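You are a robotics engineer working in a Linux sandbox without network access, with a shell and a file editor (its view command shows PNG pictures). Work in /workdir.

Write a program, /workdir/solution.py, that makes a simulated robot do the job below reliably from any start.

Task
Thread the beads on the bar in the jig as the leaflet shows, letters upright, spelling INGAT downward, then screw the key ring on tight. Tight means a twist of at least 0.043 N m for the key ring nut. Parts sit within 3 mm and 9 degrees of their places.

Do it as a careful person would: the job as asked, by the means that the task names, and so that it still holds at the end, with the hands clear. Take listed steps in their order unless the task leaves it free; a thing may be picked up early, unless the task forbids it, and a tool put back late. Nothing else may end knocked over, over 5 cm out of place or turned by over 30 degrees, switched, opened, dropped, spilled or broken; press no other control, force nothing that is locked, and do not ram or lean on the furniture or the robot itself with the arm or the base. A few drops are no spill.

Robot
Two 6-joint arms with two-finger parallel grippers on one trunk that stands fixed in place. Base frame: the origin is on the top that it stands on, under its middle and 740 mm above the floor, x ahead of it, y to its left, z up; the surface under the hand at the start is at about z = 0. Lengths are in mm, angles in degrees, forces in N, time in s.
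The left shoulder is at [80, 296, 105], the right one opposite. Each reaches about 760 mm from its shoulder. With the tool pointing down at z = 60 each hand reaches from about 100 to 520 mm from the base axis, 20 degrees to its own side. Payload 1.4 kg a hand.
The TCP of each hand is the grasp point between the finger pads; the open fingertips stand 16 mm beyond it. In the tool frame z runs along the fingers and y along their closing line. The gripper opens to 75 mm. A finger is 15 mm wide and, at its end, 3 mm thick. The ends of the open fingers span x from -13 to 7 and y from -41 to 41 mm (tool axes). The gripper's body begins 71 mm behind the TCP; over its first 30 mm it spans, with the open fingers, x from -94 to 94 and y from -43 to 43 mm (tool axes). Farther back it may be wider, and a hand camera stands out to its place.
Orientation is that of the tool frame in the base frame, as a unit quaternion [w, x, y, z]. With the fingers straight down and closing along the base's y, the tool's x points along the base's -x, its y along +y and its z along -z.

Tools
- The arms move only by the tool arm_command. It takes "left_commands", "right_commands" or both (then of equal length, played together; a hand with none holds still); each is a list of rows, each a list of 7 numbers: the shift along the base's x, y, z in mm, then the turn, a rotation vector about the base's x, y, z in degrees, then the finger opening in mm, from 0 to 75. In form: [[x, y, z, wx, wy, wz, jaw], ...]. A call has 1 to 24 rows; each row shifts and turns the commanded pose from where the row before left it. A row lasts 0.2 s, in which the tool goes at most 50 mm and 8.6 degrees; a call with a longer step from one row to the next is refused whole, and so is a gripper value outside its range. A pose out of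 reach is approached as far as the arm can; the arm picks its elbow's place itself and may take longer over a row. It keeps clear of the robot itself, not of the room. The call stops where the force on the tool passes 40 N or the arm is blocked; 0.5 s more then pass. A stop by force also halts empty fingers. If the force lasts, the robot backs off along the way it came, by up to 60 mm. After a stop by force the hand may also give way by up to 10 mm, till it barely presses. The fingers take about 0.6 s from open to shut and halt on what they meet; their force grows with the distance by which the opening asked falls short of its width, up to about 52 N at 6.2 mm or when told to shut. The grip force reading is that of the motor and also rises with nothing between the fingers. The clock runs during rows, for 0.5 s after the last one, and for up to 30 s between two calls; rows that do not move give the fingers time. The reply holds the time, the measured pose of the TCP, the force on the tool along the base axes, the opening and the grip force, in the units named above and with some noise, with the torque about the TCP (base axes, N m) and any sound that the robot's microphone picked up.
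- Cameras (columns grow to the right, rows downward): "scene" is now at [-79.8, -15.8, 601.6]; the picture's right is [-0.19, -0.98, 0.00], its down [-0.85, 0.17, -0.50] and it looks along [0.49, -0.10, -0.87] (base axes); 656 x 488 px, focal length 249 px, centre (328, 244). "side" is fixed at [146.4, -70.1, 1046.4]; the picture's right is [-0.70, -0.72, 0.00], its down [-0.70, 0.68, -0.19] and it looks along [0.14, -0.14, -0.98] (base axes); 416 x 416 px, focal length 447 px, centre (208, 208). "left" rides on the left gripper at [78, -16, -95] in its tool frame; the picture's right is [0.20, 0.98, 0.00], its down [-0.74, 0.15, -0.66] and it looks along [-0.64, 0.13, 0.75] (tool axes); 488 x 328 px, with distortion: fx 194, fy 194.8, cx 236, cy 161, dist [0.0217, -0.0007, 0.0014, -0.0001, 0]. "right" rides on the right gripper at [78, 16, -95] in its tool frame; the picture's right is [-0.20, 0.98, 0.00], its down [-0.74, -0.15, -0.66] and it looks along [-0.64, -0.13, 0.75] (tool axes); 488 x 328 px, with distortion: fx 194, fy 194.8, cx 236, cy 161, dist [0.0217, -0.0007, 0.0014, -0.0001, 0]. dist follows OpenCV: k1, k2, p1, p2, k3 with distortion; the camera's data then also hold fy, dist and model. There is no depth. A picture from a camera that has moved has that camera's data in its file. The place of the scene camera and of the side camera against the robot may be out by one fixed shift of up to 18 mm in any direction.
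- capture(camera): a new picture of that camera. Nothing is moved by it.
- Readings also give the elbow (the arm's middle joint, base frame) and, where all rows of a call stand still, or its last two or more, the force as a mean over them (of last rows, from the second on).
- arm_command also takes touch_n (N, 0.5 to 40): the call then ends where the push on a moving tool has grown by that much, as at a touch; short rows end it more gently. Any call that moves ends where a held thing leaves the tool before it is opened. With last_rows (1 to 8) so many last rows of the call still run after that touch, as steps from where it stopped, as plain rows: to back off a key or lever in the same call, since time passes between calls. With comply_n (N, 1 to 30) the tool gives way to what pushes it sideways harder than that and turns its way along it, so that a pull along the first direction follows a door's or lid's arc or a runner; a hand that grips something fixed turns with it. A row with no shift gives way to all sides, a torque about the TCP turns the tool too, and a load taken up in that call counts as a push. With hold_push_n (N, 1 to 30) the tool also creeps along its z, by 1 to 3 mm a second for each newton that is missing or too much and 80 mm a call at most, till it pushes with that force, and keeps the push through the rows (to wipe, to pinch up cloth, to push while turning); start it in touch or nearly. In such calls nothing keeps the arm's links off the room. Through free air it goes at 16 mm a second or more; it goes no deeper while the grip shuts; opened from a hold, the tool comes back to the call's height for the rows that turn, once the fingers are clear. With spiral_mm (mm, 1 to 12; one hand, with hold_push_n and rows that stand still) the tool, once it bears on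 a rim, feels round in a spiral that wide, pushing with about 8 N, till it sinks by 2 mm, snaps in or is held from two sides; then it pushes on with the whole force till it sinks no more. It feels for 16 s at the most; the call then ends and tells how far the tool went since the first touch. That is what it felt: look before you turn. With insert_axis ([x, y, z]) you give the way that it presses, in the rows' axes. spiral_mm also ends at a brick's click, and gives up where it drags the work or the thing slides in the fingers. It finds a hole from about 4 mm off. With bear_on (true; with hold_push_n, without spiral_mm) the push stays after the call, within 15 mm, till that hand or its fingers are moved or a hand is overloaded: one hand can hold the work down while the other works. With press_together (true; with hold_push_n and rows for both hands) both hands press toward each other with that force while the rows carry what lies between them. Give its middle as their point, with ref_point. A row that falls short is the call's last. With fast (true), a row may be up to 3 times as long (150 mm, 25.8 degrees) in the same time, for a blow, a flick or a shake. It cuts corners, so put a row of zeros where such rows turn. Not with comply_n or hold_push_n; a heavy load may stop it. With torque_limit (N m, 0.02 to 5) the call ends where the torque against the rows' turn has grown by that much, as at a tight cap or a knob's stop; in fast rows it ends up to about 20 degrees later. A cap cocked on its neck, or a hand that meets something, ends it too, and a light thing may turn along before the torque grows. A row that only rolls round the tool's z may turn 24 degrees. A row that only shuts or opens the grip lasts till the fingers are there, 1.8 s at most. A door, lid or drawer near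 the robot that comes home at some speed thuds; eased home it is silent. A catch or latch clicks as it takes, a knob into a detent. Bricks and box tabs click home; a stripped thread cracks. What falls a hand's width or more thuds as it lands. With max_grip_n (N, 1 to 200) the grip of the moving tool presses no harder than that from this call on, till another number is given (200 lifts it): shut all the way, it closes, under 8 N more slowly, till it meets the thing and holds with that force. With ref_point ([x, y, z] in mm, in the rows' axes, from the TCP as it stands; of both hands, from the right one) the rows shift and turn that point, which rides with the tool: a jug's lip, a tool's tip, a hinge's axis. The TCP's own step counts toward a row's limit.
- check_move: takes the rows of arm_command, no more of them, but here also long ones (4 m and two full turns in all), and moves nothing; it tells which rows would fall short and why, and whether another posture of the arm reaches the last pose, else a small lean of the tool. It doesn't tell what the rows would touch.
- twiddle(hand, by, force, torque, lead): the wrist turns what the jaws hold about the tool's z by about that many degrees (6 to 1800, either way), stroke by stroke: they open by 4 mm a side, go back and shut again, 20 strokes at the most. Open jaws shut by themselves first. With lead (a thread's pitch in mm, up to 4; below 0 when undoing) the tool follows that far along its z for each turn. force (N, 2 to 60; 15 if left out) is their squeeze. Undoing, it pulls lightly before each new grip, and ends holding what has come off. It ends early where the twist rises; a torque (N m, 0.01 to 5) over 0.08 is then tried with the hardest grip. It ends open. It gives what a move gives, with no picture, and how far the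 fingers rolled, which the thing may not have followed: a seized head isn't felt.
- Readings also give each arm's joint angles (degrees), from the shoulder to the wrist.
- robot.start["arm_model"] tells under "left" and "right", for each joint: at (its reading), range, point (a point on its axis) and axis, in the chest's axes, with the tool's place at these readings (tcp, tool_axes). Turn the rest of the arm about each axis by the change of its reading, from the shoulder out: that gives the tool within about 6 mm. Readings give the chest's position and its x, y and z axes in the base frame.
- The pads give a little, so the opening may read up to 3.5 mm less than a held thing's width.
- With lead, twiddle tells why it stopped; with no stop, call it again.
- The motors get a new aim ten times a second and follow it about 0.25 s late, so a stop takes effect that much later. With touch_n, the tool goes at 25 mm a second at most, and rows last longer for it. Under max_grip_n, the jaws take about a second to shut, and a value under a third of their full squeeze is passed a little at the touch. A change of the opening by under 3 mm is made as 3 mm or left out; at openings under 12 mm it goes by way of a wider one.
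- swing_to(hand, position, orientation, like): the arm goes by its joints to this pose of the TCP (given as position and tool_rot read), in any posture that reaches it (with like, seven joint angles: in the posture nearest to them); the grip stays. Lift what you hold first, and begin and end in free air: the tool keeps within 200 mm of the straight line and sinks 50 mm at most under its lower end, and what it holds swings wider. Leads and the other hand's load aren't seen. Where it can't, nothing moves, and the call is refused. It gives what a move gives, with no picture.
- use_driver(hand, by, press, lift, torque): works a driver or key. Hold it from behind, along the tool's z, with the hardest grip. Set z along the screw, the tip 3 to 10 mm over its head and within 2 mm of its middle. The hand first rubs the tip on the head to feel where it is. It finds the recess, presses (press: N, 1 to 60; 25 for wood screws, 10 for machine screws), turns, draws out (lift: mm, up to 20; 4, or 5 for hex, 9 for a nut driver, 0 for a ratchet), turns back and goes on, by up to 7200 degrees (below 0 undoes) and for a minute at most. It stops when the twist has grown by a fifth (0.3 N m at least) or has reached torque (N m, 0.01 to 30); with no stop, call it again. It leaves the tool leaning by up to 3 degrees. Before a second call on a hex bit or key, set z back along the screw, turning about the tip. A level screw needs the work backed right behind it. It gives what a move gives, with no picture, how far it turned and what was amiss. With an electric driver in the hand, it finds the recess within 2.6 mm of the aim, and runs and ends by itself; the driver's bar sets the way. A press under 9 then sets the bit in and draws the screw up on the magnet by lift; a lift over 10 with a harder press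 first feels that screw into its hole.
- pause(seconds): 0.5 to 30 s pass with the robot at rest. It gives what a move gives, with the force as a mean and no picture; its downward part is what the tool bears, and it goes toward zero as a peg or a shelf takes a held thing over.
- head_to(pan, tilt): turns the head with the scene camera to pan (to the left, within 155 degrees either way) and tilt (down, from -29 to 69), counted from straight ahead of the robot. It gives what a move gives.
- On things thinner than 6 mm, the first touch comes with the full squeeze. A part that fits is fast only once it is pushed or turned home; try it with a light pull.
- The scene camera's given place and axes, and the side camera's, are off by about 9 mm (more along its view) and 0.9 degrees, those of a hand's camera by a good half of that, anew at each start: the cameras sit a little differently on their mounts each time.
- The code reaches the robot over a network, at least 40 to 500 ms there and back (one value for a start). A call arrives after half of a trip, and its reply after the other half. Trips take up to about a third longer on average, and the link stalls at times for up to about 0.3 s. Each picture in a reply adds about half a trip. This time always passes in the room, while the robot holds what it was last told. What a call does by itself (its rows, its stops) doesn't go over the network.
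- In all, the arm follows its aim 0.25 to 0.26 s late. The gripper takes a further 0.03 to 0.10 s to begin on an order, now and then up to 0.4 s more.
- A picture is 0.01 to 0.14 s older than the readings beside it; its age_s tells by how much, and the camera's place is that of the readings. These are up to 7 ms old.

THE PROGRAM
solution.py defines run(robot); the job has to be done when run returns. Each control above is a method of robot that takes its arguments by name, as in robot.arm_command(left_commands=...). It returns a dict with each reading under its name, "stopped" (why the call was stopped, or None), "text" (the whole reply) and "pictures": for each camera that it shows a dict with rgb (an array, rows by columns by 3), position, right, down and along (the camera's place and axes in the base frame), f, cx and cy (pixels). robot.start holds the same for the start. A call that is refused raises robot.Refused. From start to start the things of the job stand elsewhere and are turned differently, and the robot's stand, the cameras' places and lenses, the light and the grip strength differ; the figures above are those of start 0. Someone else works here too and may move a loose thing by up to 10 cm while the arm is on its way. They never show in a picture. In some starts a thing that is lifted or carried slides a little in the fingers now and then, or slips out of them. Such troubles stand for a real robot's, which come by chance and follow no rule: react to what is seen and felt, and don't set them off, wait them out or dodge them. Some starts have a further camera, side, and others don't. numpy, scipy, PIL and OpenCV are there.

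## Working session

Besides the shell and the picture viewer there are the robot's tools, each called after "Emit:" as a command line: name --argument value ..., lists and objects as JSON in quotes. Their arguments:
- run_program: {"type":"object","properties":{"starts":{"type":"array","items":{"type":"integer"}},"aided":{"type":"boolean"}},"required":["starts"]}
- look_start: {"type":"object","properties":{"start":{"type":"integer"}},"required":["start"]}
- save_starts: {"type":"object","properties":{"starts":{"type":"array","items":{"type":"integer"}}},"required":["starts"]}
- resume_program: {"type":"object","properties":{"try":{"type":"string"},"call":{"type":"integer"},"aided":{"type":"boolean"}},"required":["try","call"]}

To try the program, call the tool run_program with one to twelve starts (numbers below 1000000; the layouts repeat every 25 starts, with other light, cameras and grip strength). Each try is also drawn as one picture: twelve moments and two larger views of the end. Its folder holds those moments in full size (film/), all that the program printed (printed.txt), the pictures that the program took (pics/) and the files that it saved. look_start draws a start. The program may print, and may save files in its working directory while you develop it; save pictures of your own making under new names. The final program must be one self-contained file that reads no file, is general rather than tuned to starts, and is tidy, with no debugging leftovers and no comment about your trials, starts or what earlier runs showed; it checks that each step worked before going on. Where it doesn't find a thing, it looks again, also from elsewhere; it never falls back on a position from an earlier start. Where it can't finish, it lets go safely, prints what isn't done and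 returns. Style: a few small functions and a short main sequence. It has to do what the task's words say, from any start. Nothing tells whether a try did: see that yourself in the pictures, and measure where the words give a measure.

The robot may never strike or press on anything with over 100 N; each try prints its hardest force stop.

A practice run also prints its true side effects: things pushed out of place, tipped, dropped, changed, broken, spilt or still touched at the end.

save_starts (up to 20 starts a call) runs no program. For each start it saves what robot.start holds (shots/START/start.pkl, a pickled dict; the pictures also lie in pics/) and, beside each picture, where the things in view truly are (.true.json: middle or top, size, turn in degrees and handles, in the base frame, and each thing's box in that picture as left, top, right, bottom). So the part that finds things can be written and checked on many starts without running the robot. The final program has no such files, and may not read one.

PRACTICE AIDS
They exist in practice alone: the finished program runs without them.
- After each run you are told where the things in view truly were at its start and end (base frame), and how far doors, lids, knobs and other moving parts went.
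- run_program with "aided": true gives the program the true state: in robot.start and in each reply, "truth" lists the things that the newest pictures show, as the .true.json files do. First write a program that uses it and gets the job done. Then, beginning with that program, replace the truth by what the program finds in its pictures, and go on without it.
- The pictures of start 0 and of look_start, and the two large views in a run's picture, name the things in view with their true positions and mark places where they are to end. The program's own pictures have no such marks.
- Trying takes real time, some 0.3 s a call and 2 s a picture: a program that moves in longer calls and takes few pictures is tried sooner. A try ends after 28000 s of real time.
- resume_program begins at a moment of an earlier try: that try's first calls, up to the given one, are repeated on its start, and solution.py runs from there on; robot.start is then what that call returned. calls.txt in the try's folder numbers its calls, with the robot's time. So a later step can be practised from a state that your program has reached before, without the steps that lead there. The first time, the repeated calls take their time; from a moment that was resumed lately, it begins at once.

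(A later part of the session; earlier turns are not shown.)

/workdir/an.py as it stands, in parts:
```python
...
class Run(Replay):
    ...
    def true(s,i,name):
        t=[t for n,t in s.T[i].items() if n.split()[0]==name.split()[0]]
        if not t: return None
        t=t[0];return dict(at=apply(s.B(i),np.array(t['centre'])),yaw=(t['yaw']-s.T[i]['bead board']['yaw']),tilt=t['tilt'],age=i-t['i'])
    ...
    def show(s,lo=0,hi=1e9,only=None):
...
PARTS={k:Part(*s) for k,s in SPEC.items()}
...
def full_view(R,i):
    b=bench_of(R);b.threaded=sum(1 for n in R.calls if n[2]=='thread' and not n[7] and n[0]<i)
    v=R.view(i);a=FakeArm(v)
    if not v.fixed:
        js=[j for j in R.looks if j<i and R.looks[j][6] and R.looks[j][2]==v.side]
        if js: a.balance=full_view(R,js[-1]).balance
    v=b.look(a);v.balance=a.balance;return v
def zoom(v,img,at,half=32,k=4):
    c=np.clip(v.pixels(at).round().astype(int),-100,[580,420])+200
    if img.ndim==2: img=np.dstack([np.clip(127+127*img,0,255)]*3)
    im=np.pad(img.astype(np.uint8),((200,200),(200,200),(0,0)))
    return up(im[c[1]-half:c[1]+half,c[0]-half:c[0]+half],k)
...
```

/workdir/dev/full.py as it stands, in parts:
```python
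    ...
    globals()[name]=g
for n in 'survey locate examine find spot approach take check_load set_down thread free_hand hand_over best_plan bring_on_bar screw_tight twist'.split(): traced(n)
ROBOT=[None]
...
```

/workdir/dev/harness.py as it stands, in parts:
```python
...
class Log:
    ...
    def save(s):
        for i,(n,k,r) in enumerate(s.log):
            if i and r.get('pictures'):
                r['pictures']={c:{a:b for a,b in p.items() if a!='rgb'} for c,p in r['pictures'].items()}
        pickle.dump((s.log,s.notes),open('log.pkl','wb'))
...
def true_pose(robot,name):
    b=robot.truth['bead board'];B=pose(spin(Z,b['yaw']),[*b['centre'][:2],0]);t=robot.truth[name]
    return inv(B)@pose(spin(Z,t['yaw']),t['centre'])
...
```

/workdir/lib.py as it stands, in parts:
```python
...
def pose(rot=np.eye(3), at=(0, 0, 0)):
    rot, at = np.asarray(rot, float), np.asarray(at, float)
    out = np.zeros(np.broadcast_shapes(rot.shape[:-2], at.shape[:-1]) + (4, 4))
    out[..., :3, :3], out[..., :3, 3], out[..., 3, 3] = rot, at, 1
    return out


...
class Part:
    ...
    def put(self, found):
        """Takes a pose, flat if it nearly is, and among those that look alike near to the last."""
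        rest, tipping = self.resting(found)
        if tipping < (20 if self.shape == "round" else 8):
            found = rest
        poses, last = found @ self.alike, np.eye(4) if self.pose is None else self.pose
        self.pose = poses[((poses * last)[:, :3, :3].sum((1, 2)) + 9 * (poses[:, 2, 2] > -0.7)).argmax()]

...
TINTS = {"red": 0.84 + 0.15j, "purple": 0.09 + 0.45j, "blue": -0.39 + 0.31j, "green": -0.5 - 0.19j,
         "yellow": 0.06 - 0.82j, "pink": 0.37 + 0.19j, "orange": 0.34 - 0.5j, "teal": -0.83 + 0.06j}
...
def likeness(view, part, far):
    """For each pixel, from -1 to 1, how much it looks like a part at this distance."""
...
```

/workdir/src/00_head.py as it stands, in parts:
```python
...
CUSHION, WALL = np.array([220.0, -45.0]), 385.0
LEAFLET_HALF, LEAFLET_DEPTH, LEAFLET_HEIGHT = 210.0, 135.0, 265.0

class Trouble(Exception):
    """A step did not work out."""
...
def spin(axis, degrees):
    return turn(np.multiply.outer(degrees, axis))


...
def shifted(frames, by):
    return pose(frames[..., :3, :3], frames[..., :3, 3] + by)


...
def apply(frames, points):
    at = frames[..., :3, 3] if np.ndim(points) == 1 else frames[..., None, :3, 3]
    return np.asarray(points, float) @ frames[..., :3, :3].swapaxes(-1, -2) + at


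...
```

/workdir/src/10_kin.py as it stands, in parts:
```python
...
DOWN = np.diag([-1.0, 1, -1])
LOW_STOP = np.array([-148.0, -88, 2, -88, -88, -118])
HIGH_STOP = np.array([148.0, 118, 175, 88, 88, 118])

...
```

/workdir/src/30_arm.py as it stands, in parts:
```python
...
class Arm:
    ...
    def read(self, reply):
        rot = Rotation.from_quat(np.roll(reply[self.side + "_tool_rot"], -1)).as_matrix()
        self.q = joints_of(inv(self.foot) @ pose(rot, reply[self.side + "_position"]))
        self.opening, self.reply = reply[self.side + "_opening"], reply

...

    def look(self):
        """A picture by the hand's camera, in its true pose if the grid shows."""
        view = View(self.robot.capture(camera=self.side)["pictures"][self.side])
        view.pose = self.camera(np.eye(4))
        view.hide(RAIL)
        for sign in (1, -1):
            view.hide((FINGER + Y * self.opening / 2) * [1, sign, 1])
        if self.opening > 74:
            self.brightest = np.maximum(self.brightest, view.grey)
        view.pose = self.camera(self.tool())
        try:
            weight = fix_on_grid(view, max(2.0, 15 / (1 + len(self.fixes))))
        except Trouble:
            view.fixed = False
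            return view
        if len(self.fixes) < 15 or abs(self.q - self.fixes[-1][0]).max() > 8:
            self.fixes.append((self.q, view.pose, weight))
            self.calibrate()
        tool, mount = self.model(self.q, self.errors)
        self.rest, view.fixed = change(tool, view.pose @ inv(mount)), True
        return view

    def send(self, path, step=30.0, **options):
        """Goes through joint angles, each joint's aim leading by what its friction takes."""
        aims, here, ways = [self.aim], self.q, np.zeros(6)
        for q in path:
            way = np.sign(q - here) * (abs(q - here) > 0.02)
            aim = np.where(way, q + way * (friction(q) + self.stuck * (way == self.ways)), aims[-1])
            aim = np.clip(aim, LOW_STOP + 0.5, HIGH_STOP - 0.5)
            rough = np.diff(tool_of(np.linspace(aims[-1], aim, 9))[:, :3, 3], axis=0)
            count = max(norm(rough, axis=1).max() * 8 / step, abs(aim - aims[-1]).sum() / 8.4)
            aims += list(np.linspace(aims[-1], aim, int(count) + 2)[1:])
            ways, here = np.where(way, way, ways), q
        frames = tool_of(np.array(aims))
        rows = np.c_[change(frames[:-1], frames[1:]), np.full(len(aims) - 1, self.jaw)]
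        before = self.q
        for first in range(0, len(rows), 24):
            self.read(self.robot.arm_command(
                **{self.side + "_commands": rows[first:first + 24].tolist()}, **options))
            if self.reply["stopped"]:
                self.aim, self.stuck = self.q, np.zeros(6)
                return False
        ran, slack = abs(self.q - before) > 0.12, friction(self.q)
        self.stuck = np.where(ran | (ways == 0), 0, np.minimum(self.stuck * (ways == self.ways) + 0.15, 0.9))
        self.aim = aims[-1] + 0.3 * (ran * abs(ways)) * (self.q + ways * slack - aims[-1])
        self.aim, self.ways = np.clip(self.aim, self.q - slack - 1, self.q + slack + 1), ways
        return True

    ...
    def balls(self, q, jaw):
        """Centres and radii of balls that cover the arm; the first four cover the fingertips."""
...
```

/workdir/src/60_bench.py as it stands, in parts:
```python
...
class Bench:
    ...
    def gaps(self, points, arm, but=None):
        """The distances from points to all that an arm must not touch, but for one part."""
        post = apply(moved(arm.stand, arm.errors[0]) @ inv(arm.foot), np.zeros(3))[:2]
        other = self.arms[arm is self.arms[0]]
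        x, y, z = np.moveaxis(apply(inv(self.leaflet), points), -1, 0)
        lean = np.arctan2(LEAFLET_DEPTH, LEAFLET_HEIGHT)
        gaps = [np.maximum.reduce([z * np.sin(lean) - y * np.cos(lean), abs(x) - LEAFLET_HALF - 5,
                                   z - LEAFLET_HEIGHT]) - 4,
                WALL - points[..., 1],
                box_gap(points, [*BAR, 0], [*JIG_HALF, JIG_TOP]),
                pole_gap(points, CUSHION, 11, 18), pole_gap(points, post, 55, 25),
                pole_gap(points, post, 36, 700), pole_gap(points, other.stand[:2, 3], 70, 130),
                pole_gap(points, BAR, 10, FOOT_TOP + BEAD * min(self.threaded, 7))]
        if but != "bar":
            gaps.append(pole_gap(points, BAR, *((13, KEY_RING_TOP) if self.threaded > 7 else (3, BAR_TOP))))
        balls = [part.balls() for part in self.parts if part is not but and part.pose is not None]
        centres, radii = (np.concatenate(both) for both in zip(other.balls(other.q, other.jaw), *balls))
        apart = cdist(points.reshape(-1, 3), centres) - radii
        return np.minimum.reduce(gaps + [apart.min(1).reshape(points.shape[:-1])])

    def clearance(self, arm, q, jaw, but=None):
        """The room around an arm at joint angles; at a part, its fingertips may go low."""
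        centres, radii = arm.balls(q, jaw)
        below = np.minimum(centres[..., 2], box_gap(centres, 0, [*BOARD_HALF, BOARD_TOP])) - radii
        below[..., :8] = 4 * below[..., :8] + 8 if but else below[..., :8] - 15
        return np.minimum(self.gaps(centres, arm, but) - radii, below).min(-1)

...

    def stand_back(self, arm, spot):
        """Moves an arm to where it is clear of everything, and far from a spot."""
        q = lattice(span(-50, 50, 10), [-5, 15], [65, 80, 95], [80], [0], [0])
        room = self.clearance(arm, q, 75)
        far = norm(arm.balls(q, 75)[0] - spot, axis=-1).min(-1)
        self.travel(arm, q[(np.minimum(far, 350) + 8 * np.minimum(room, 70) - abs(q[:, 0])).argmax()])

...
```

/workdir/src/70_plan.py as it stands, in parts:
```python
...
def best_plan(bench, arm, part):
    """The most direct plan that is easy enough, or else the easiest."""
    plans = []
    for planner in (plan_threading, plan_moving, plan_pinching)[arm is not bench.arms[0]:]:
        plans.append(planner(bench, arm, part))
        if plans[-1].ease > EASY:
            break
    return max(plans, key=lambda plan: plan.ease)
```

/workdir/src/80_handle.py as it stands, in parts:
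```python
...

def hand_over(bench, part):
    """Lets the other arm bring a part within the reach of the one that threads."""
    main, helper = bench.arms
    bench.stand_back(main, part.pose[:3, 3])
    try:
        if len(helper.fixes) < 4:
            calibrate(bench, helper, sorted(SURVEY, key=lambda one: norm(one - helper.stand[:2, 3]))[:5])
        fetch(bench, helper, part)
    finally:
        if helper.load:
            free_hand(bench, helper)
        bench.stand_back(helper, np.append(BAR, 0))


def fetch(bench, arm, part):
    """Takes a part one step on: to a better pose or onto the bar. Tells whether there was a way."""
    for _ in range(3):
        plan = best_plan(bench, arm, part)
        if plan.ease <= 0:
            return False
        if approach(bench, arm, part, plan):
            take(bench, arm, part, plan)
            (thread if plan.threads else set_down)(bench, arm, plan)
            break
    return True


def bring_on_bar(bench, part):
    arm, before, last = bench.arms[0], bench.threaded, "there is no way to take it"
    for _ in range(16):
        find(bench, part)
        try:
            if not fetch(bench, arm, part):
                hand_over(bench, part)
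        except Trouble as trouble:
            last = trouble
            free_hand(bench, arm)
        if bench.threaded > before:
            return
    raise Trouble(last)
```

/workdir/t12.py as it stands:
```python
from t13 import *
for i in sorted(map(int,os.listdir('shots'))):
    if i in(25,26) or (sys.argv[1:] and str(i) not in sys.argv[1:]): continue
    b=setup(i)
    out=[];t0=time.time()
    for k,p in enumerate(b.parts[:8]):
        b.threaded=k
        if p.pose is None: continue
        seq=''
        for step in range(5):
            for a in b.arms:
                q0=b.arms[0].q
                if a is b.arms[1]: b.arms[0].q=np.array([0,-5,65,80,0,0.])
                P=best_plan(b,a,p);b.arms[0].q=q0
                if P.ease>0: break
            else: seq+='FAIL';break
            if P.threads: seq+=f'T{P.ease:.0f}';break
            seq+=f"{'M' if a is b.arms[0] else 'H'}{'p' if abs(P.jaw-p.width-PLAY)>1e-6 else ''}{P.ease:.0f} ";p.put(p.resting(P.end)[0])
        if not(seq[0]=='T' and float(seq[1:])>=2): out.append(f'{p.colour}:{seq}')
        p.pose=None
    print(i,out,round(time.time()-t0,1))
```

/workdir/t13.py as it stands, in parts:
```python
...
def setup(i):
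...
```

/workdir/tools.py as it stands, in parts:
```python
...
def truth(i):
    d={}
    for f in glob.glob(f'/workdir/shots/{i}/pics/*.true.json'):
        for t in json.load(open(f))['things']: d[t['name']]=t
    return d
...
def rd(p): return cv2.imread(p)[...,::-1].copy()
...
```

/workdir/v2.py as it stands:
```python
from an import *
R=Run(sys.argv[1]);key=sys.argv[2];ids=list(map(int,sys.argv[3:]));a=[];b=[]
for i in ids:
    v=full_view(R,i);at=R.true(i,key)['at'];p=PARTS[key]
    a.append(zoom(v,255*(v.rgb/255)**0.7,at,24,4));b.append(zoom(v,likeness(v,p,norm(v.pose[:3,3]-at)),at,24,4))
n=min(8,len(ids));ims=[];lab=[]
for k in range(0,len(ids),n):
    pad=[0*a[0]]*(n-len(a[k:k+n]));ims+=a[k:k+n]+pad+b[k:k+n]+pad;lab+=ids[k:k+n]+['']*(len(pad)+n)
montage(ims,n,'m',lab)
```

View /workdir/tmp/m.png

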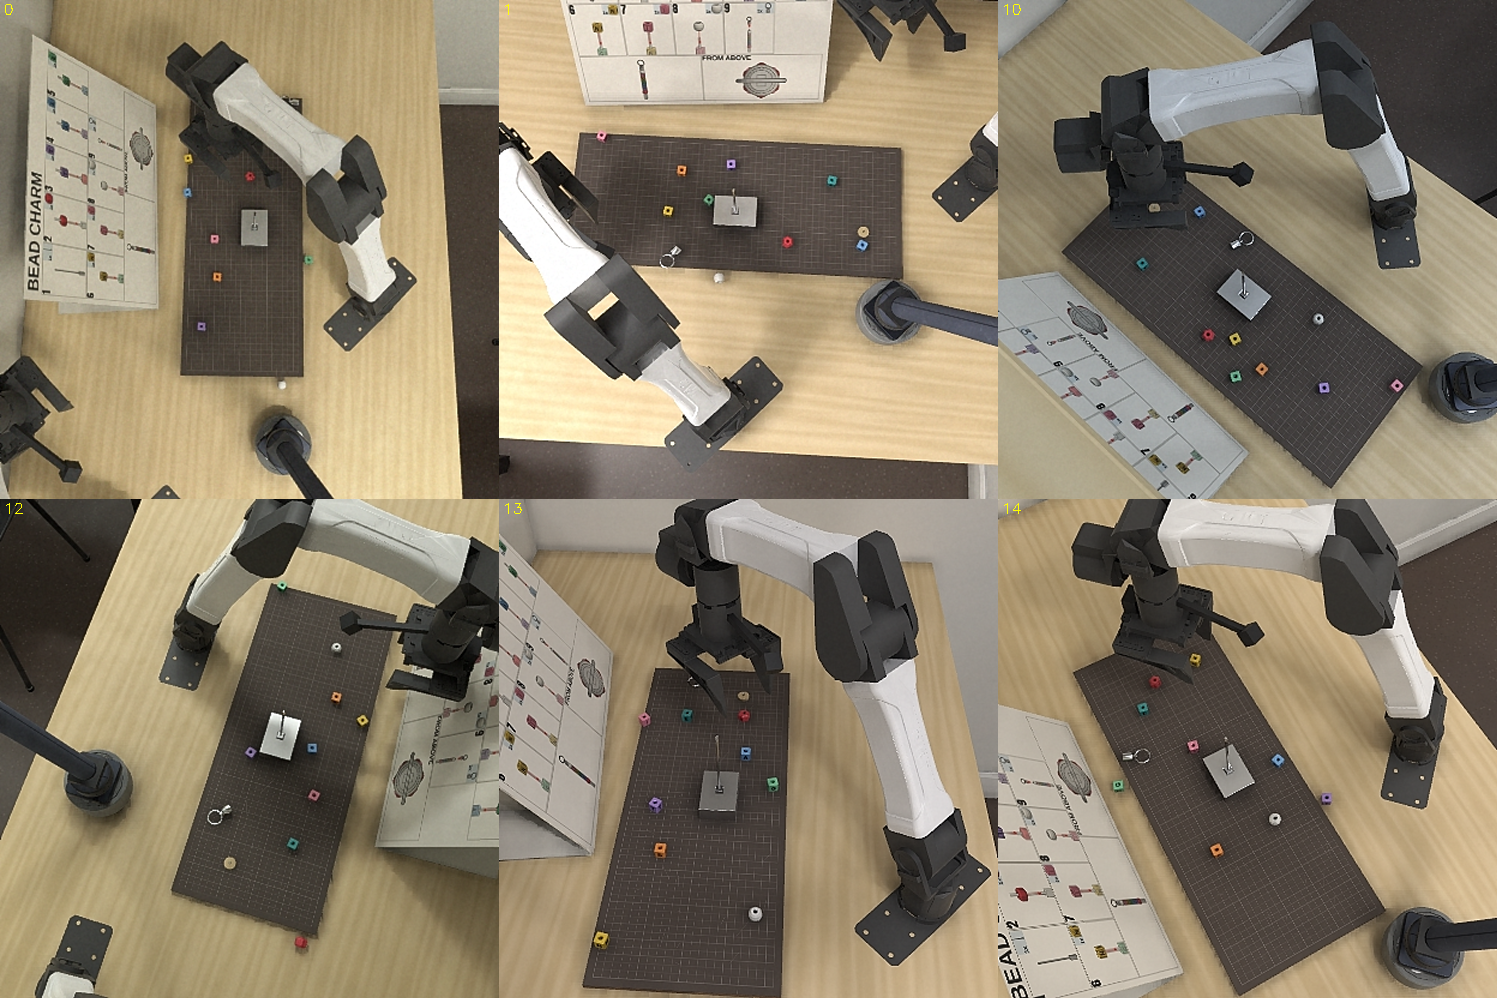

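```bash
cd /workdir && python3 v2.py 019_start10 green 135 137 139 155 158 165 169 171 2>&1 | tail -1; python3 v2.py 019_start10 green 135 137 139 155 158 165 169;  cp tmp/m.png tmp/m1.png; python3 v2.py 019_start10 white 274 276 278 283 290 293 326; python3 - <<'E'
from an import *
a=rd('tmp/m1.png');b=rd('tmp/m.png')
R=Run('019_start7');ids=[i for i in R.looks if 340<i<400][:7];ims=[];lk=[]
for i in ids:
    v=full_view(R,i);at=R.true(i,'white')['at'];ims.append(zoom(v,255*(v.rgb/255)**0.7,at,24,4));lk.append(zoom(v,likeness(v,PARTS['white'],norm(v.pose[:3,3]-at)),at,24,4))
save('m',np.vstack([a,b,np.hstack(ims),np.hstack(lk)]));print(ids)
R.show(335,372)
E
```

```text
[341, 343, 345, 347, 349, 353, 355]
299-335 thread  
287-335 bring_on_bar  
337-337F examine white bead False [54.4  8.1 16.4] e[160.5   2.5   1.4] tilt 90/0 dyaw -11 
337-337F locate white bead False  none 
339-339F locate white bead True [287.1  69.5   7. ] e[393.2  63.9  -8. ] tilt 0/0 dyaw -38 
341-341F examine white bead False [287.1  69.5   7. ] e[393.2  63.9  -8. ] tilt 0/0 dyaw -38 
341-341F locate white bead True [271.7  54.6  16.4] e[377.7  49.    1.4] tilt 90/0 dyaw 29 
343-343F examine white bead True [271.2  53.1  16.4] e[377.3  47.5   1.4] tilt 90/0 dyaw 25 
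335-343F find white bead None [271.2  53.1  16.4] e[377.3  47.5   1.4] tilt 90/0 dyaw 25 
343-343F best_plan ease 5.8 threads False jaw 30.0 
345-345F examine white bead True [271.9  55.1  16.5] e[377.9  49.5   1.5] tilt 90/0 dyaw 13 
343-345F approach white bead False [271.9  55.1  16.5] e[377.9  49.5   1.5] tilt 90/0 dyaw 13 
345-345F best_plan ease 8.0 threads False jaw 23.08257358280814 
347-347F examine white bead True [271.7  54.4  16.4] e[377.8  48.8   1.4] tilt 90/0 dyaw 14 
345-347F approach white bead True [271.7  54.4  16.4] e[377.8  48.8   1.4] tilt 90/0 dyaw 14 
348-349F spot white bead  Trouble('the white bead is not where it should be')
347-349F take opening 23.5 Trouble('the white bead is not where it should be')
349-351 free_hand  
353-353F examine white bead True [271.6  54.4  16.4] e[377.6  48.7   1.4] tilt 60/0 dyaw 37 
351-353F find white bead None [271.6  54.4  16.4] e[377.6  48.7   1.4] tilt 60/0 dyaw 37 
353-353F best_plan ease 4.1 threads False jaw 30.0 
355-355F examine white bead True [272.   54.9  16.4] e[378.1  49.3   1.4] tilt 45/0 dyaw -41 
353-355F approach white bead False [272.   54.9  16.4] e[378.1  49.3   1.4] tilt 45/0 dyaw -41 
355-355F best_plan ease 6.2 threads False jaw 30.0 
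357-357F examine white bead True [272.9  54.6  16.2] e[379.   48.9   1.2] tilt 28/0 dyaw -36 
355-357F approach white bead False [272.9  54.6  16.2] e[379.   48.9   1.2] tilt 28/0 dyaw -36 
357-357F best_plan ease 7.6 threads False jaw 30.0 
359-359F examine white bead True [272.4  55.1  16.4] e[378.5  49.5   1.4] tilt 44/0 dyaw -39 
357-359F approach white bead False [272.4  55.1  16.4] e[378.5  49.5   1.4] tilt 44/0 dyaw -39 
361-361F examine white bead True [272.1  55.2  16.5] e[378.2  49.5   1.5] tilt 53/0 dyaw 32 
359-361F find white bead None [272.1  55.2  16.5] e[378.2  49.5   1.5] tilt 53/0 dyaw 32 
361-361F best_plan ease 4.2 threads False jaw 30.0 
364-364F examine white bead True [272.2  55.2  16.4] e[378.3  49.5   1.4] tilt 69/0 dyaw 6 
361-364F approach white bead False [272.2  55.2  16.4] e[378.3  49.5   1.4] tilt 69/0 dyaw 6 
364-364F best_plan ease 7.3 threads False jaw 30.0 
366-366F examine white bead True [272.1  54.9  16.4] e[378.2  49.2   1.4] tilt 50/0 dyaw 39 
364-366F approach white bead False [272.1  54.9  16.4] e[378.2  49.2   1.4] tilt 50/0 dyaw 39 
366-366F best_plan ease 5.3 threads False jaw 30.0 
369-369F examine white bead True [272.1  54.2  16.3] e[378.2  48.6   1.3] tilt 28/0 dyaw -41 
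366-369F approach white bead False [272.1  54.2  16.3] e[378.2  48.6   1.3] tilt 28/0 dyaw -41 
371-371F examine white bead True [271.4  55.2  16.5] e[377.4  49.6   1.5] tilt 54/0 dyaw 32 
369-371F find white bead None [271.4  55.2  16.5] e[377.4  49.6   1.5] tilt 54/0 dyaw 32 
371-371F best_plan ease 4.2 threads False jaw 30.0 
```

View /workdir/tmp/m.png

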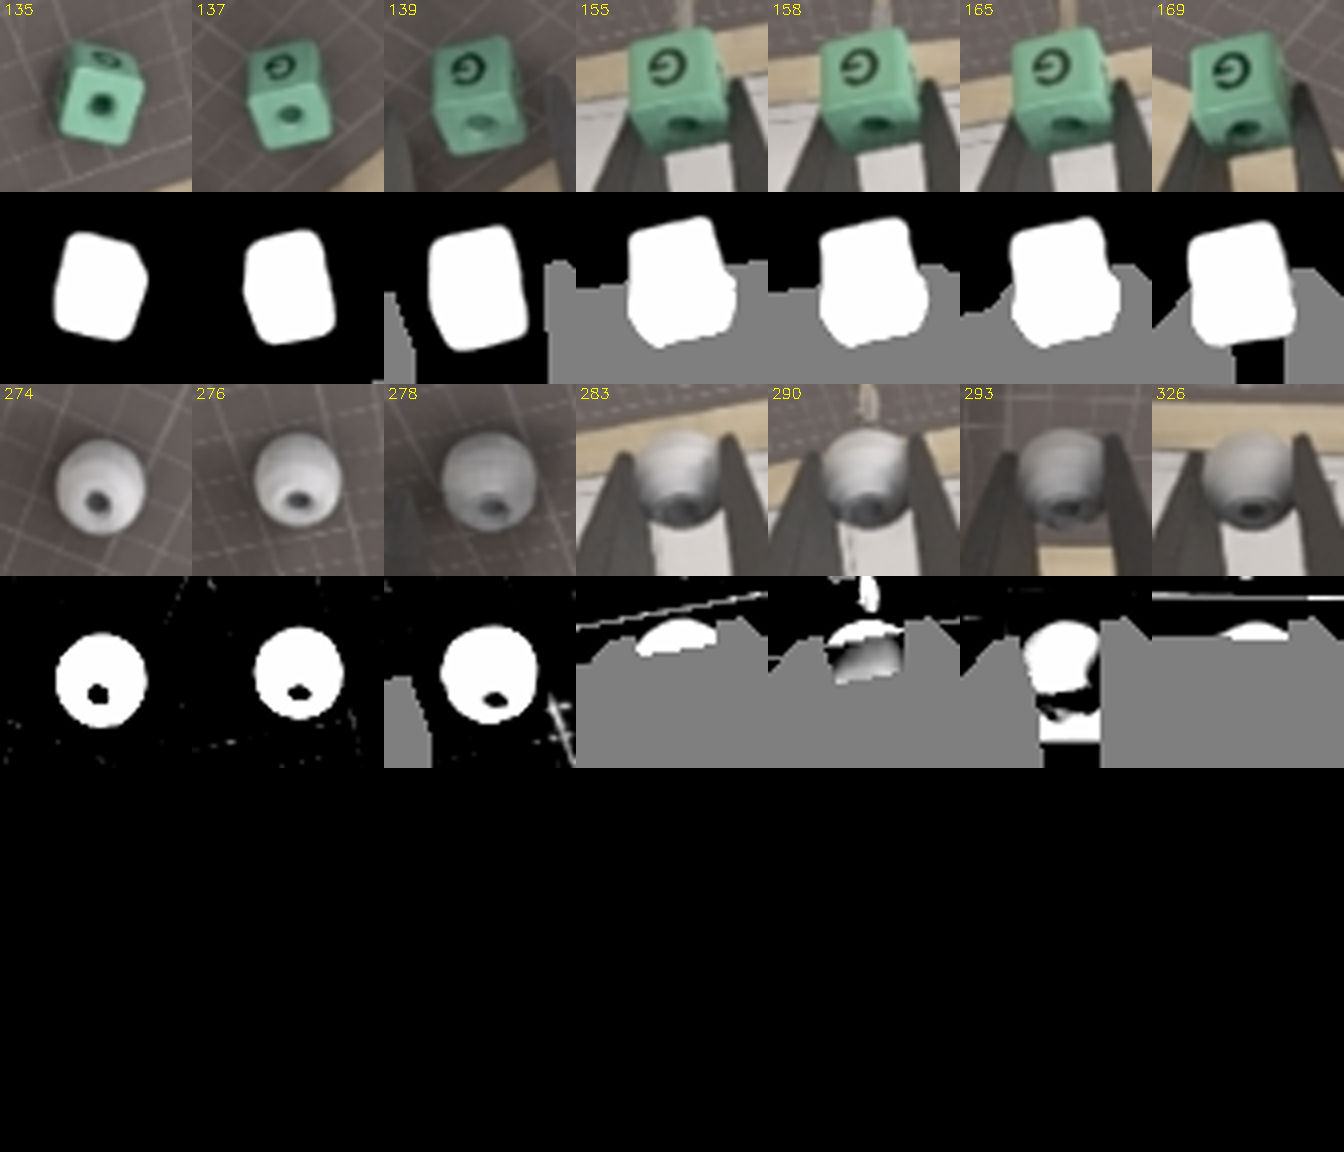

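```bash
cd /workdir && cp -r src src_old2 && python3 - <<'E'
def sub(p,a,b):
    s=open(p).read();assert a in s,(p,a);open(p,'w').write(s.replace(a,b))
sub('src/60_bench.py','''abs(x) - LEAFLET_HALF - 5,
                                   z - LEAFLET_HEIGHT]) - 4,''','''abs(x) - LEAFLET_HALF - 5,
                                   z - LEAFLET_HEIGHT, y - LEAFLET_BACK + 0.2 * z]) - 4,''')
sub('src/00_head.py','LEAFLET_HALF, LEAFLET_DEPTH, LEAFLET_HEIGHT = 210.0, 135.0, 265.0','LEAFLET_HALF, LEAFLET_DEPTH, LEAFLET_BACK, LEAFLET_HEIGHT = 210.0, 135.0, 193.0, 265.0')
sub('src/10_kin.py','[-148.0, -88, 2,','[-125.0, -45, 2,');sub('src/10_kin.py','[148.0, 118, 175,','[125.0, 118, 175,')
sub('src/30_arm.py','''            if self.reply["stopped"]:
''','''            if self.reply["stopped"] or "out of reach" in self.reply["text"]:
''')
s=open('src/60_bench.py').read();i=s.index('    def stand_back');j=s.index('    def look(');open('src/60_bench.py','w').write(s[:i]+s[j:])
s=open('src/80_handle.py').read();i=s.index('def hand_over');j=s.index('def fetch');open('src/80_handle.py','w').write(s[:i]+s[j:])
sub('src/80_handle.py','''            if not fetch(bench, arm, part):
                hand_over(bench, part)
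''','''            fetch(bench, arm, part)
''')
sub('src/80_handle.py','''            return False
        if approach''','''            raise Trouble("there is no way to take the " + part.name)
        if approach''')
sub('src/80_handle.py','''            (thread if plan.threads else set_down)(bench, arm, plan)
            break
    return True
''','''            return (thread if plan.threads else set_down)(bench, arm, plan)
''')
sub('src/70_plan.py','[arm is not bench.arms[0]:]','')
sub('dev/full.py',' hand_over','')
open('dev/cheat.py','w').write(open('dev/full.py').read().replace("for n in 'survey","""
def truly(part):
    R=ROBOT[0];t=[t for n,t in R.truth.items() if n.split()[0]==part.name.split()[0]]
    if not t: return None
    t=t[0];return true_pose(R,t['name'])@pose(spin(X,t['tilt']))@pose(at=-12.6*Z*(part.shape=='nut'))
def locate(bench,part,views,_f=locate):
    if part.colour in TINTS: return _f(bench,part,views)
    P=truly(part)
    if P is not None: part.put(P)
    return P is not None
def examine(bench,part,view,_f=examine):
    if part.colour in TINTS: return _f(bench,part,view)
    P=truly(part)
    if norm((P-part.pose)[:3,3])>20: return False
    part.put(P);return True
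def spot(bench,arm,part,expected):
    view=bench.look(arm);P=truly(part);E=expected();c=12.6*Z*(part.shape=='nut')
    d=apply(P,c)-apply(E,c)
    return shifted(E,d*(norm(d)>1.5)),None
for n in 'survey"""))
E
./mk.sh cheat; cat > t15.py <<'E'
from t13 import *
for i in sorted(map(int,os.listdir('shots'))):
    b=setup(i)
    for p in b.parts: p.pose=None
    a=b.arms[0];c,r=a.balls(a.q,75);j=(b.gaps(c,a)-r).argmin();print(i,b.clearance(a,a.q,75).round(),apply(inv(b.leaflet),c[j]).round(),end='; ')
E
python3 t15.py; python3 t12.py | grep -c FAIL; grep -l "out of reach" runs/01[89]*/log.pkl
```

```text
0 68.0 [  10. -143.  150.]; 1 77.0 [-153. -251.  104.]; 2 50.0 [  34. -177.  154.]; 3 71.0 [-197. -254.   98.]; 4 69.0 [-111. -267.   96.]; 5 60.0 [  62. -216.  180.]; 6 68.0 [ 126. -138.  150.]; 7 49.0 [  85. -201.  154.]; 8 49.0 [  78. -186.  152.]; 9 50.0 [  12. -198.  156.]; 10 80.0 [  59. -162.  180.]; 12 25.0 [-108.   39.  177.]; 13 50.0 [ -72. -184.  154.]; 14 79.0 [ 184. -238.  105.]; 15 80.0 [ 121. -224.  106.]; 16 70.0 [-167. -245.   97.]; 17 80.0 [ 145. -218.  106.]; 19 81.0 [  70. -256.  180.]; 20 79.0 [ 128. -255.  105.]; 21 50.0 [  95. -173.  153.]; 22 79.0 [ 108. -201.  179.]; 23 60.0 [  33. -247.  179.]; 24 67.0 [  57. -135.  150.]; 25 68.0 [   0. -144.  151.]; 26 77.0 [-153. -250.  104.]; 36 50.0 [  44. -190.  152.]; 0
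runs/018_start6/log.pkl
runs/019_start10/log.pkl
```

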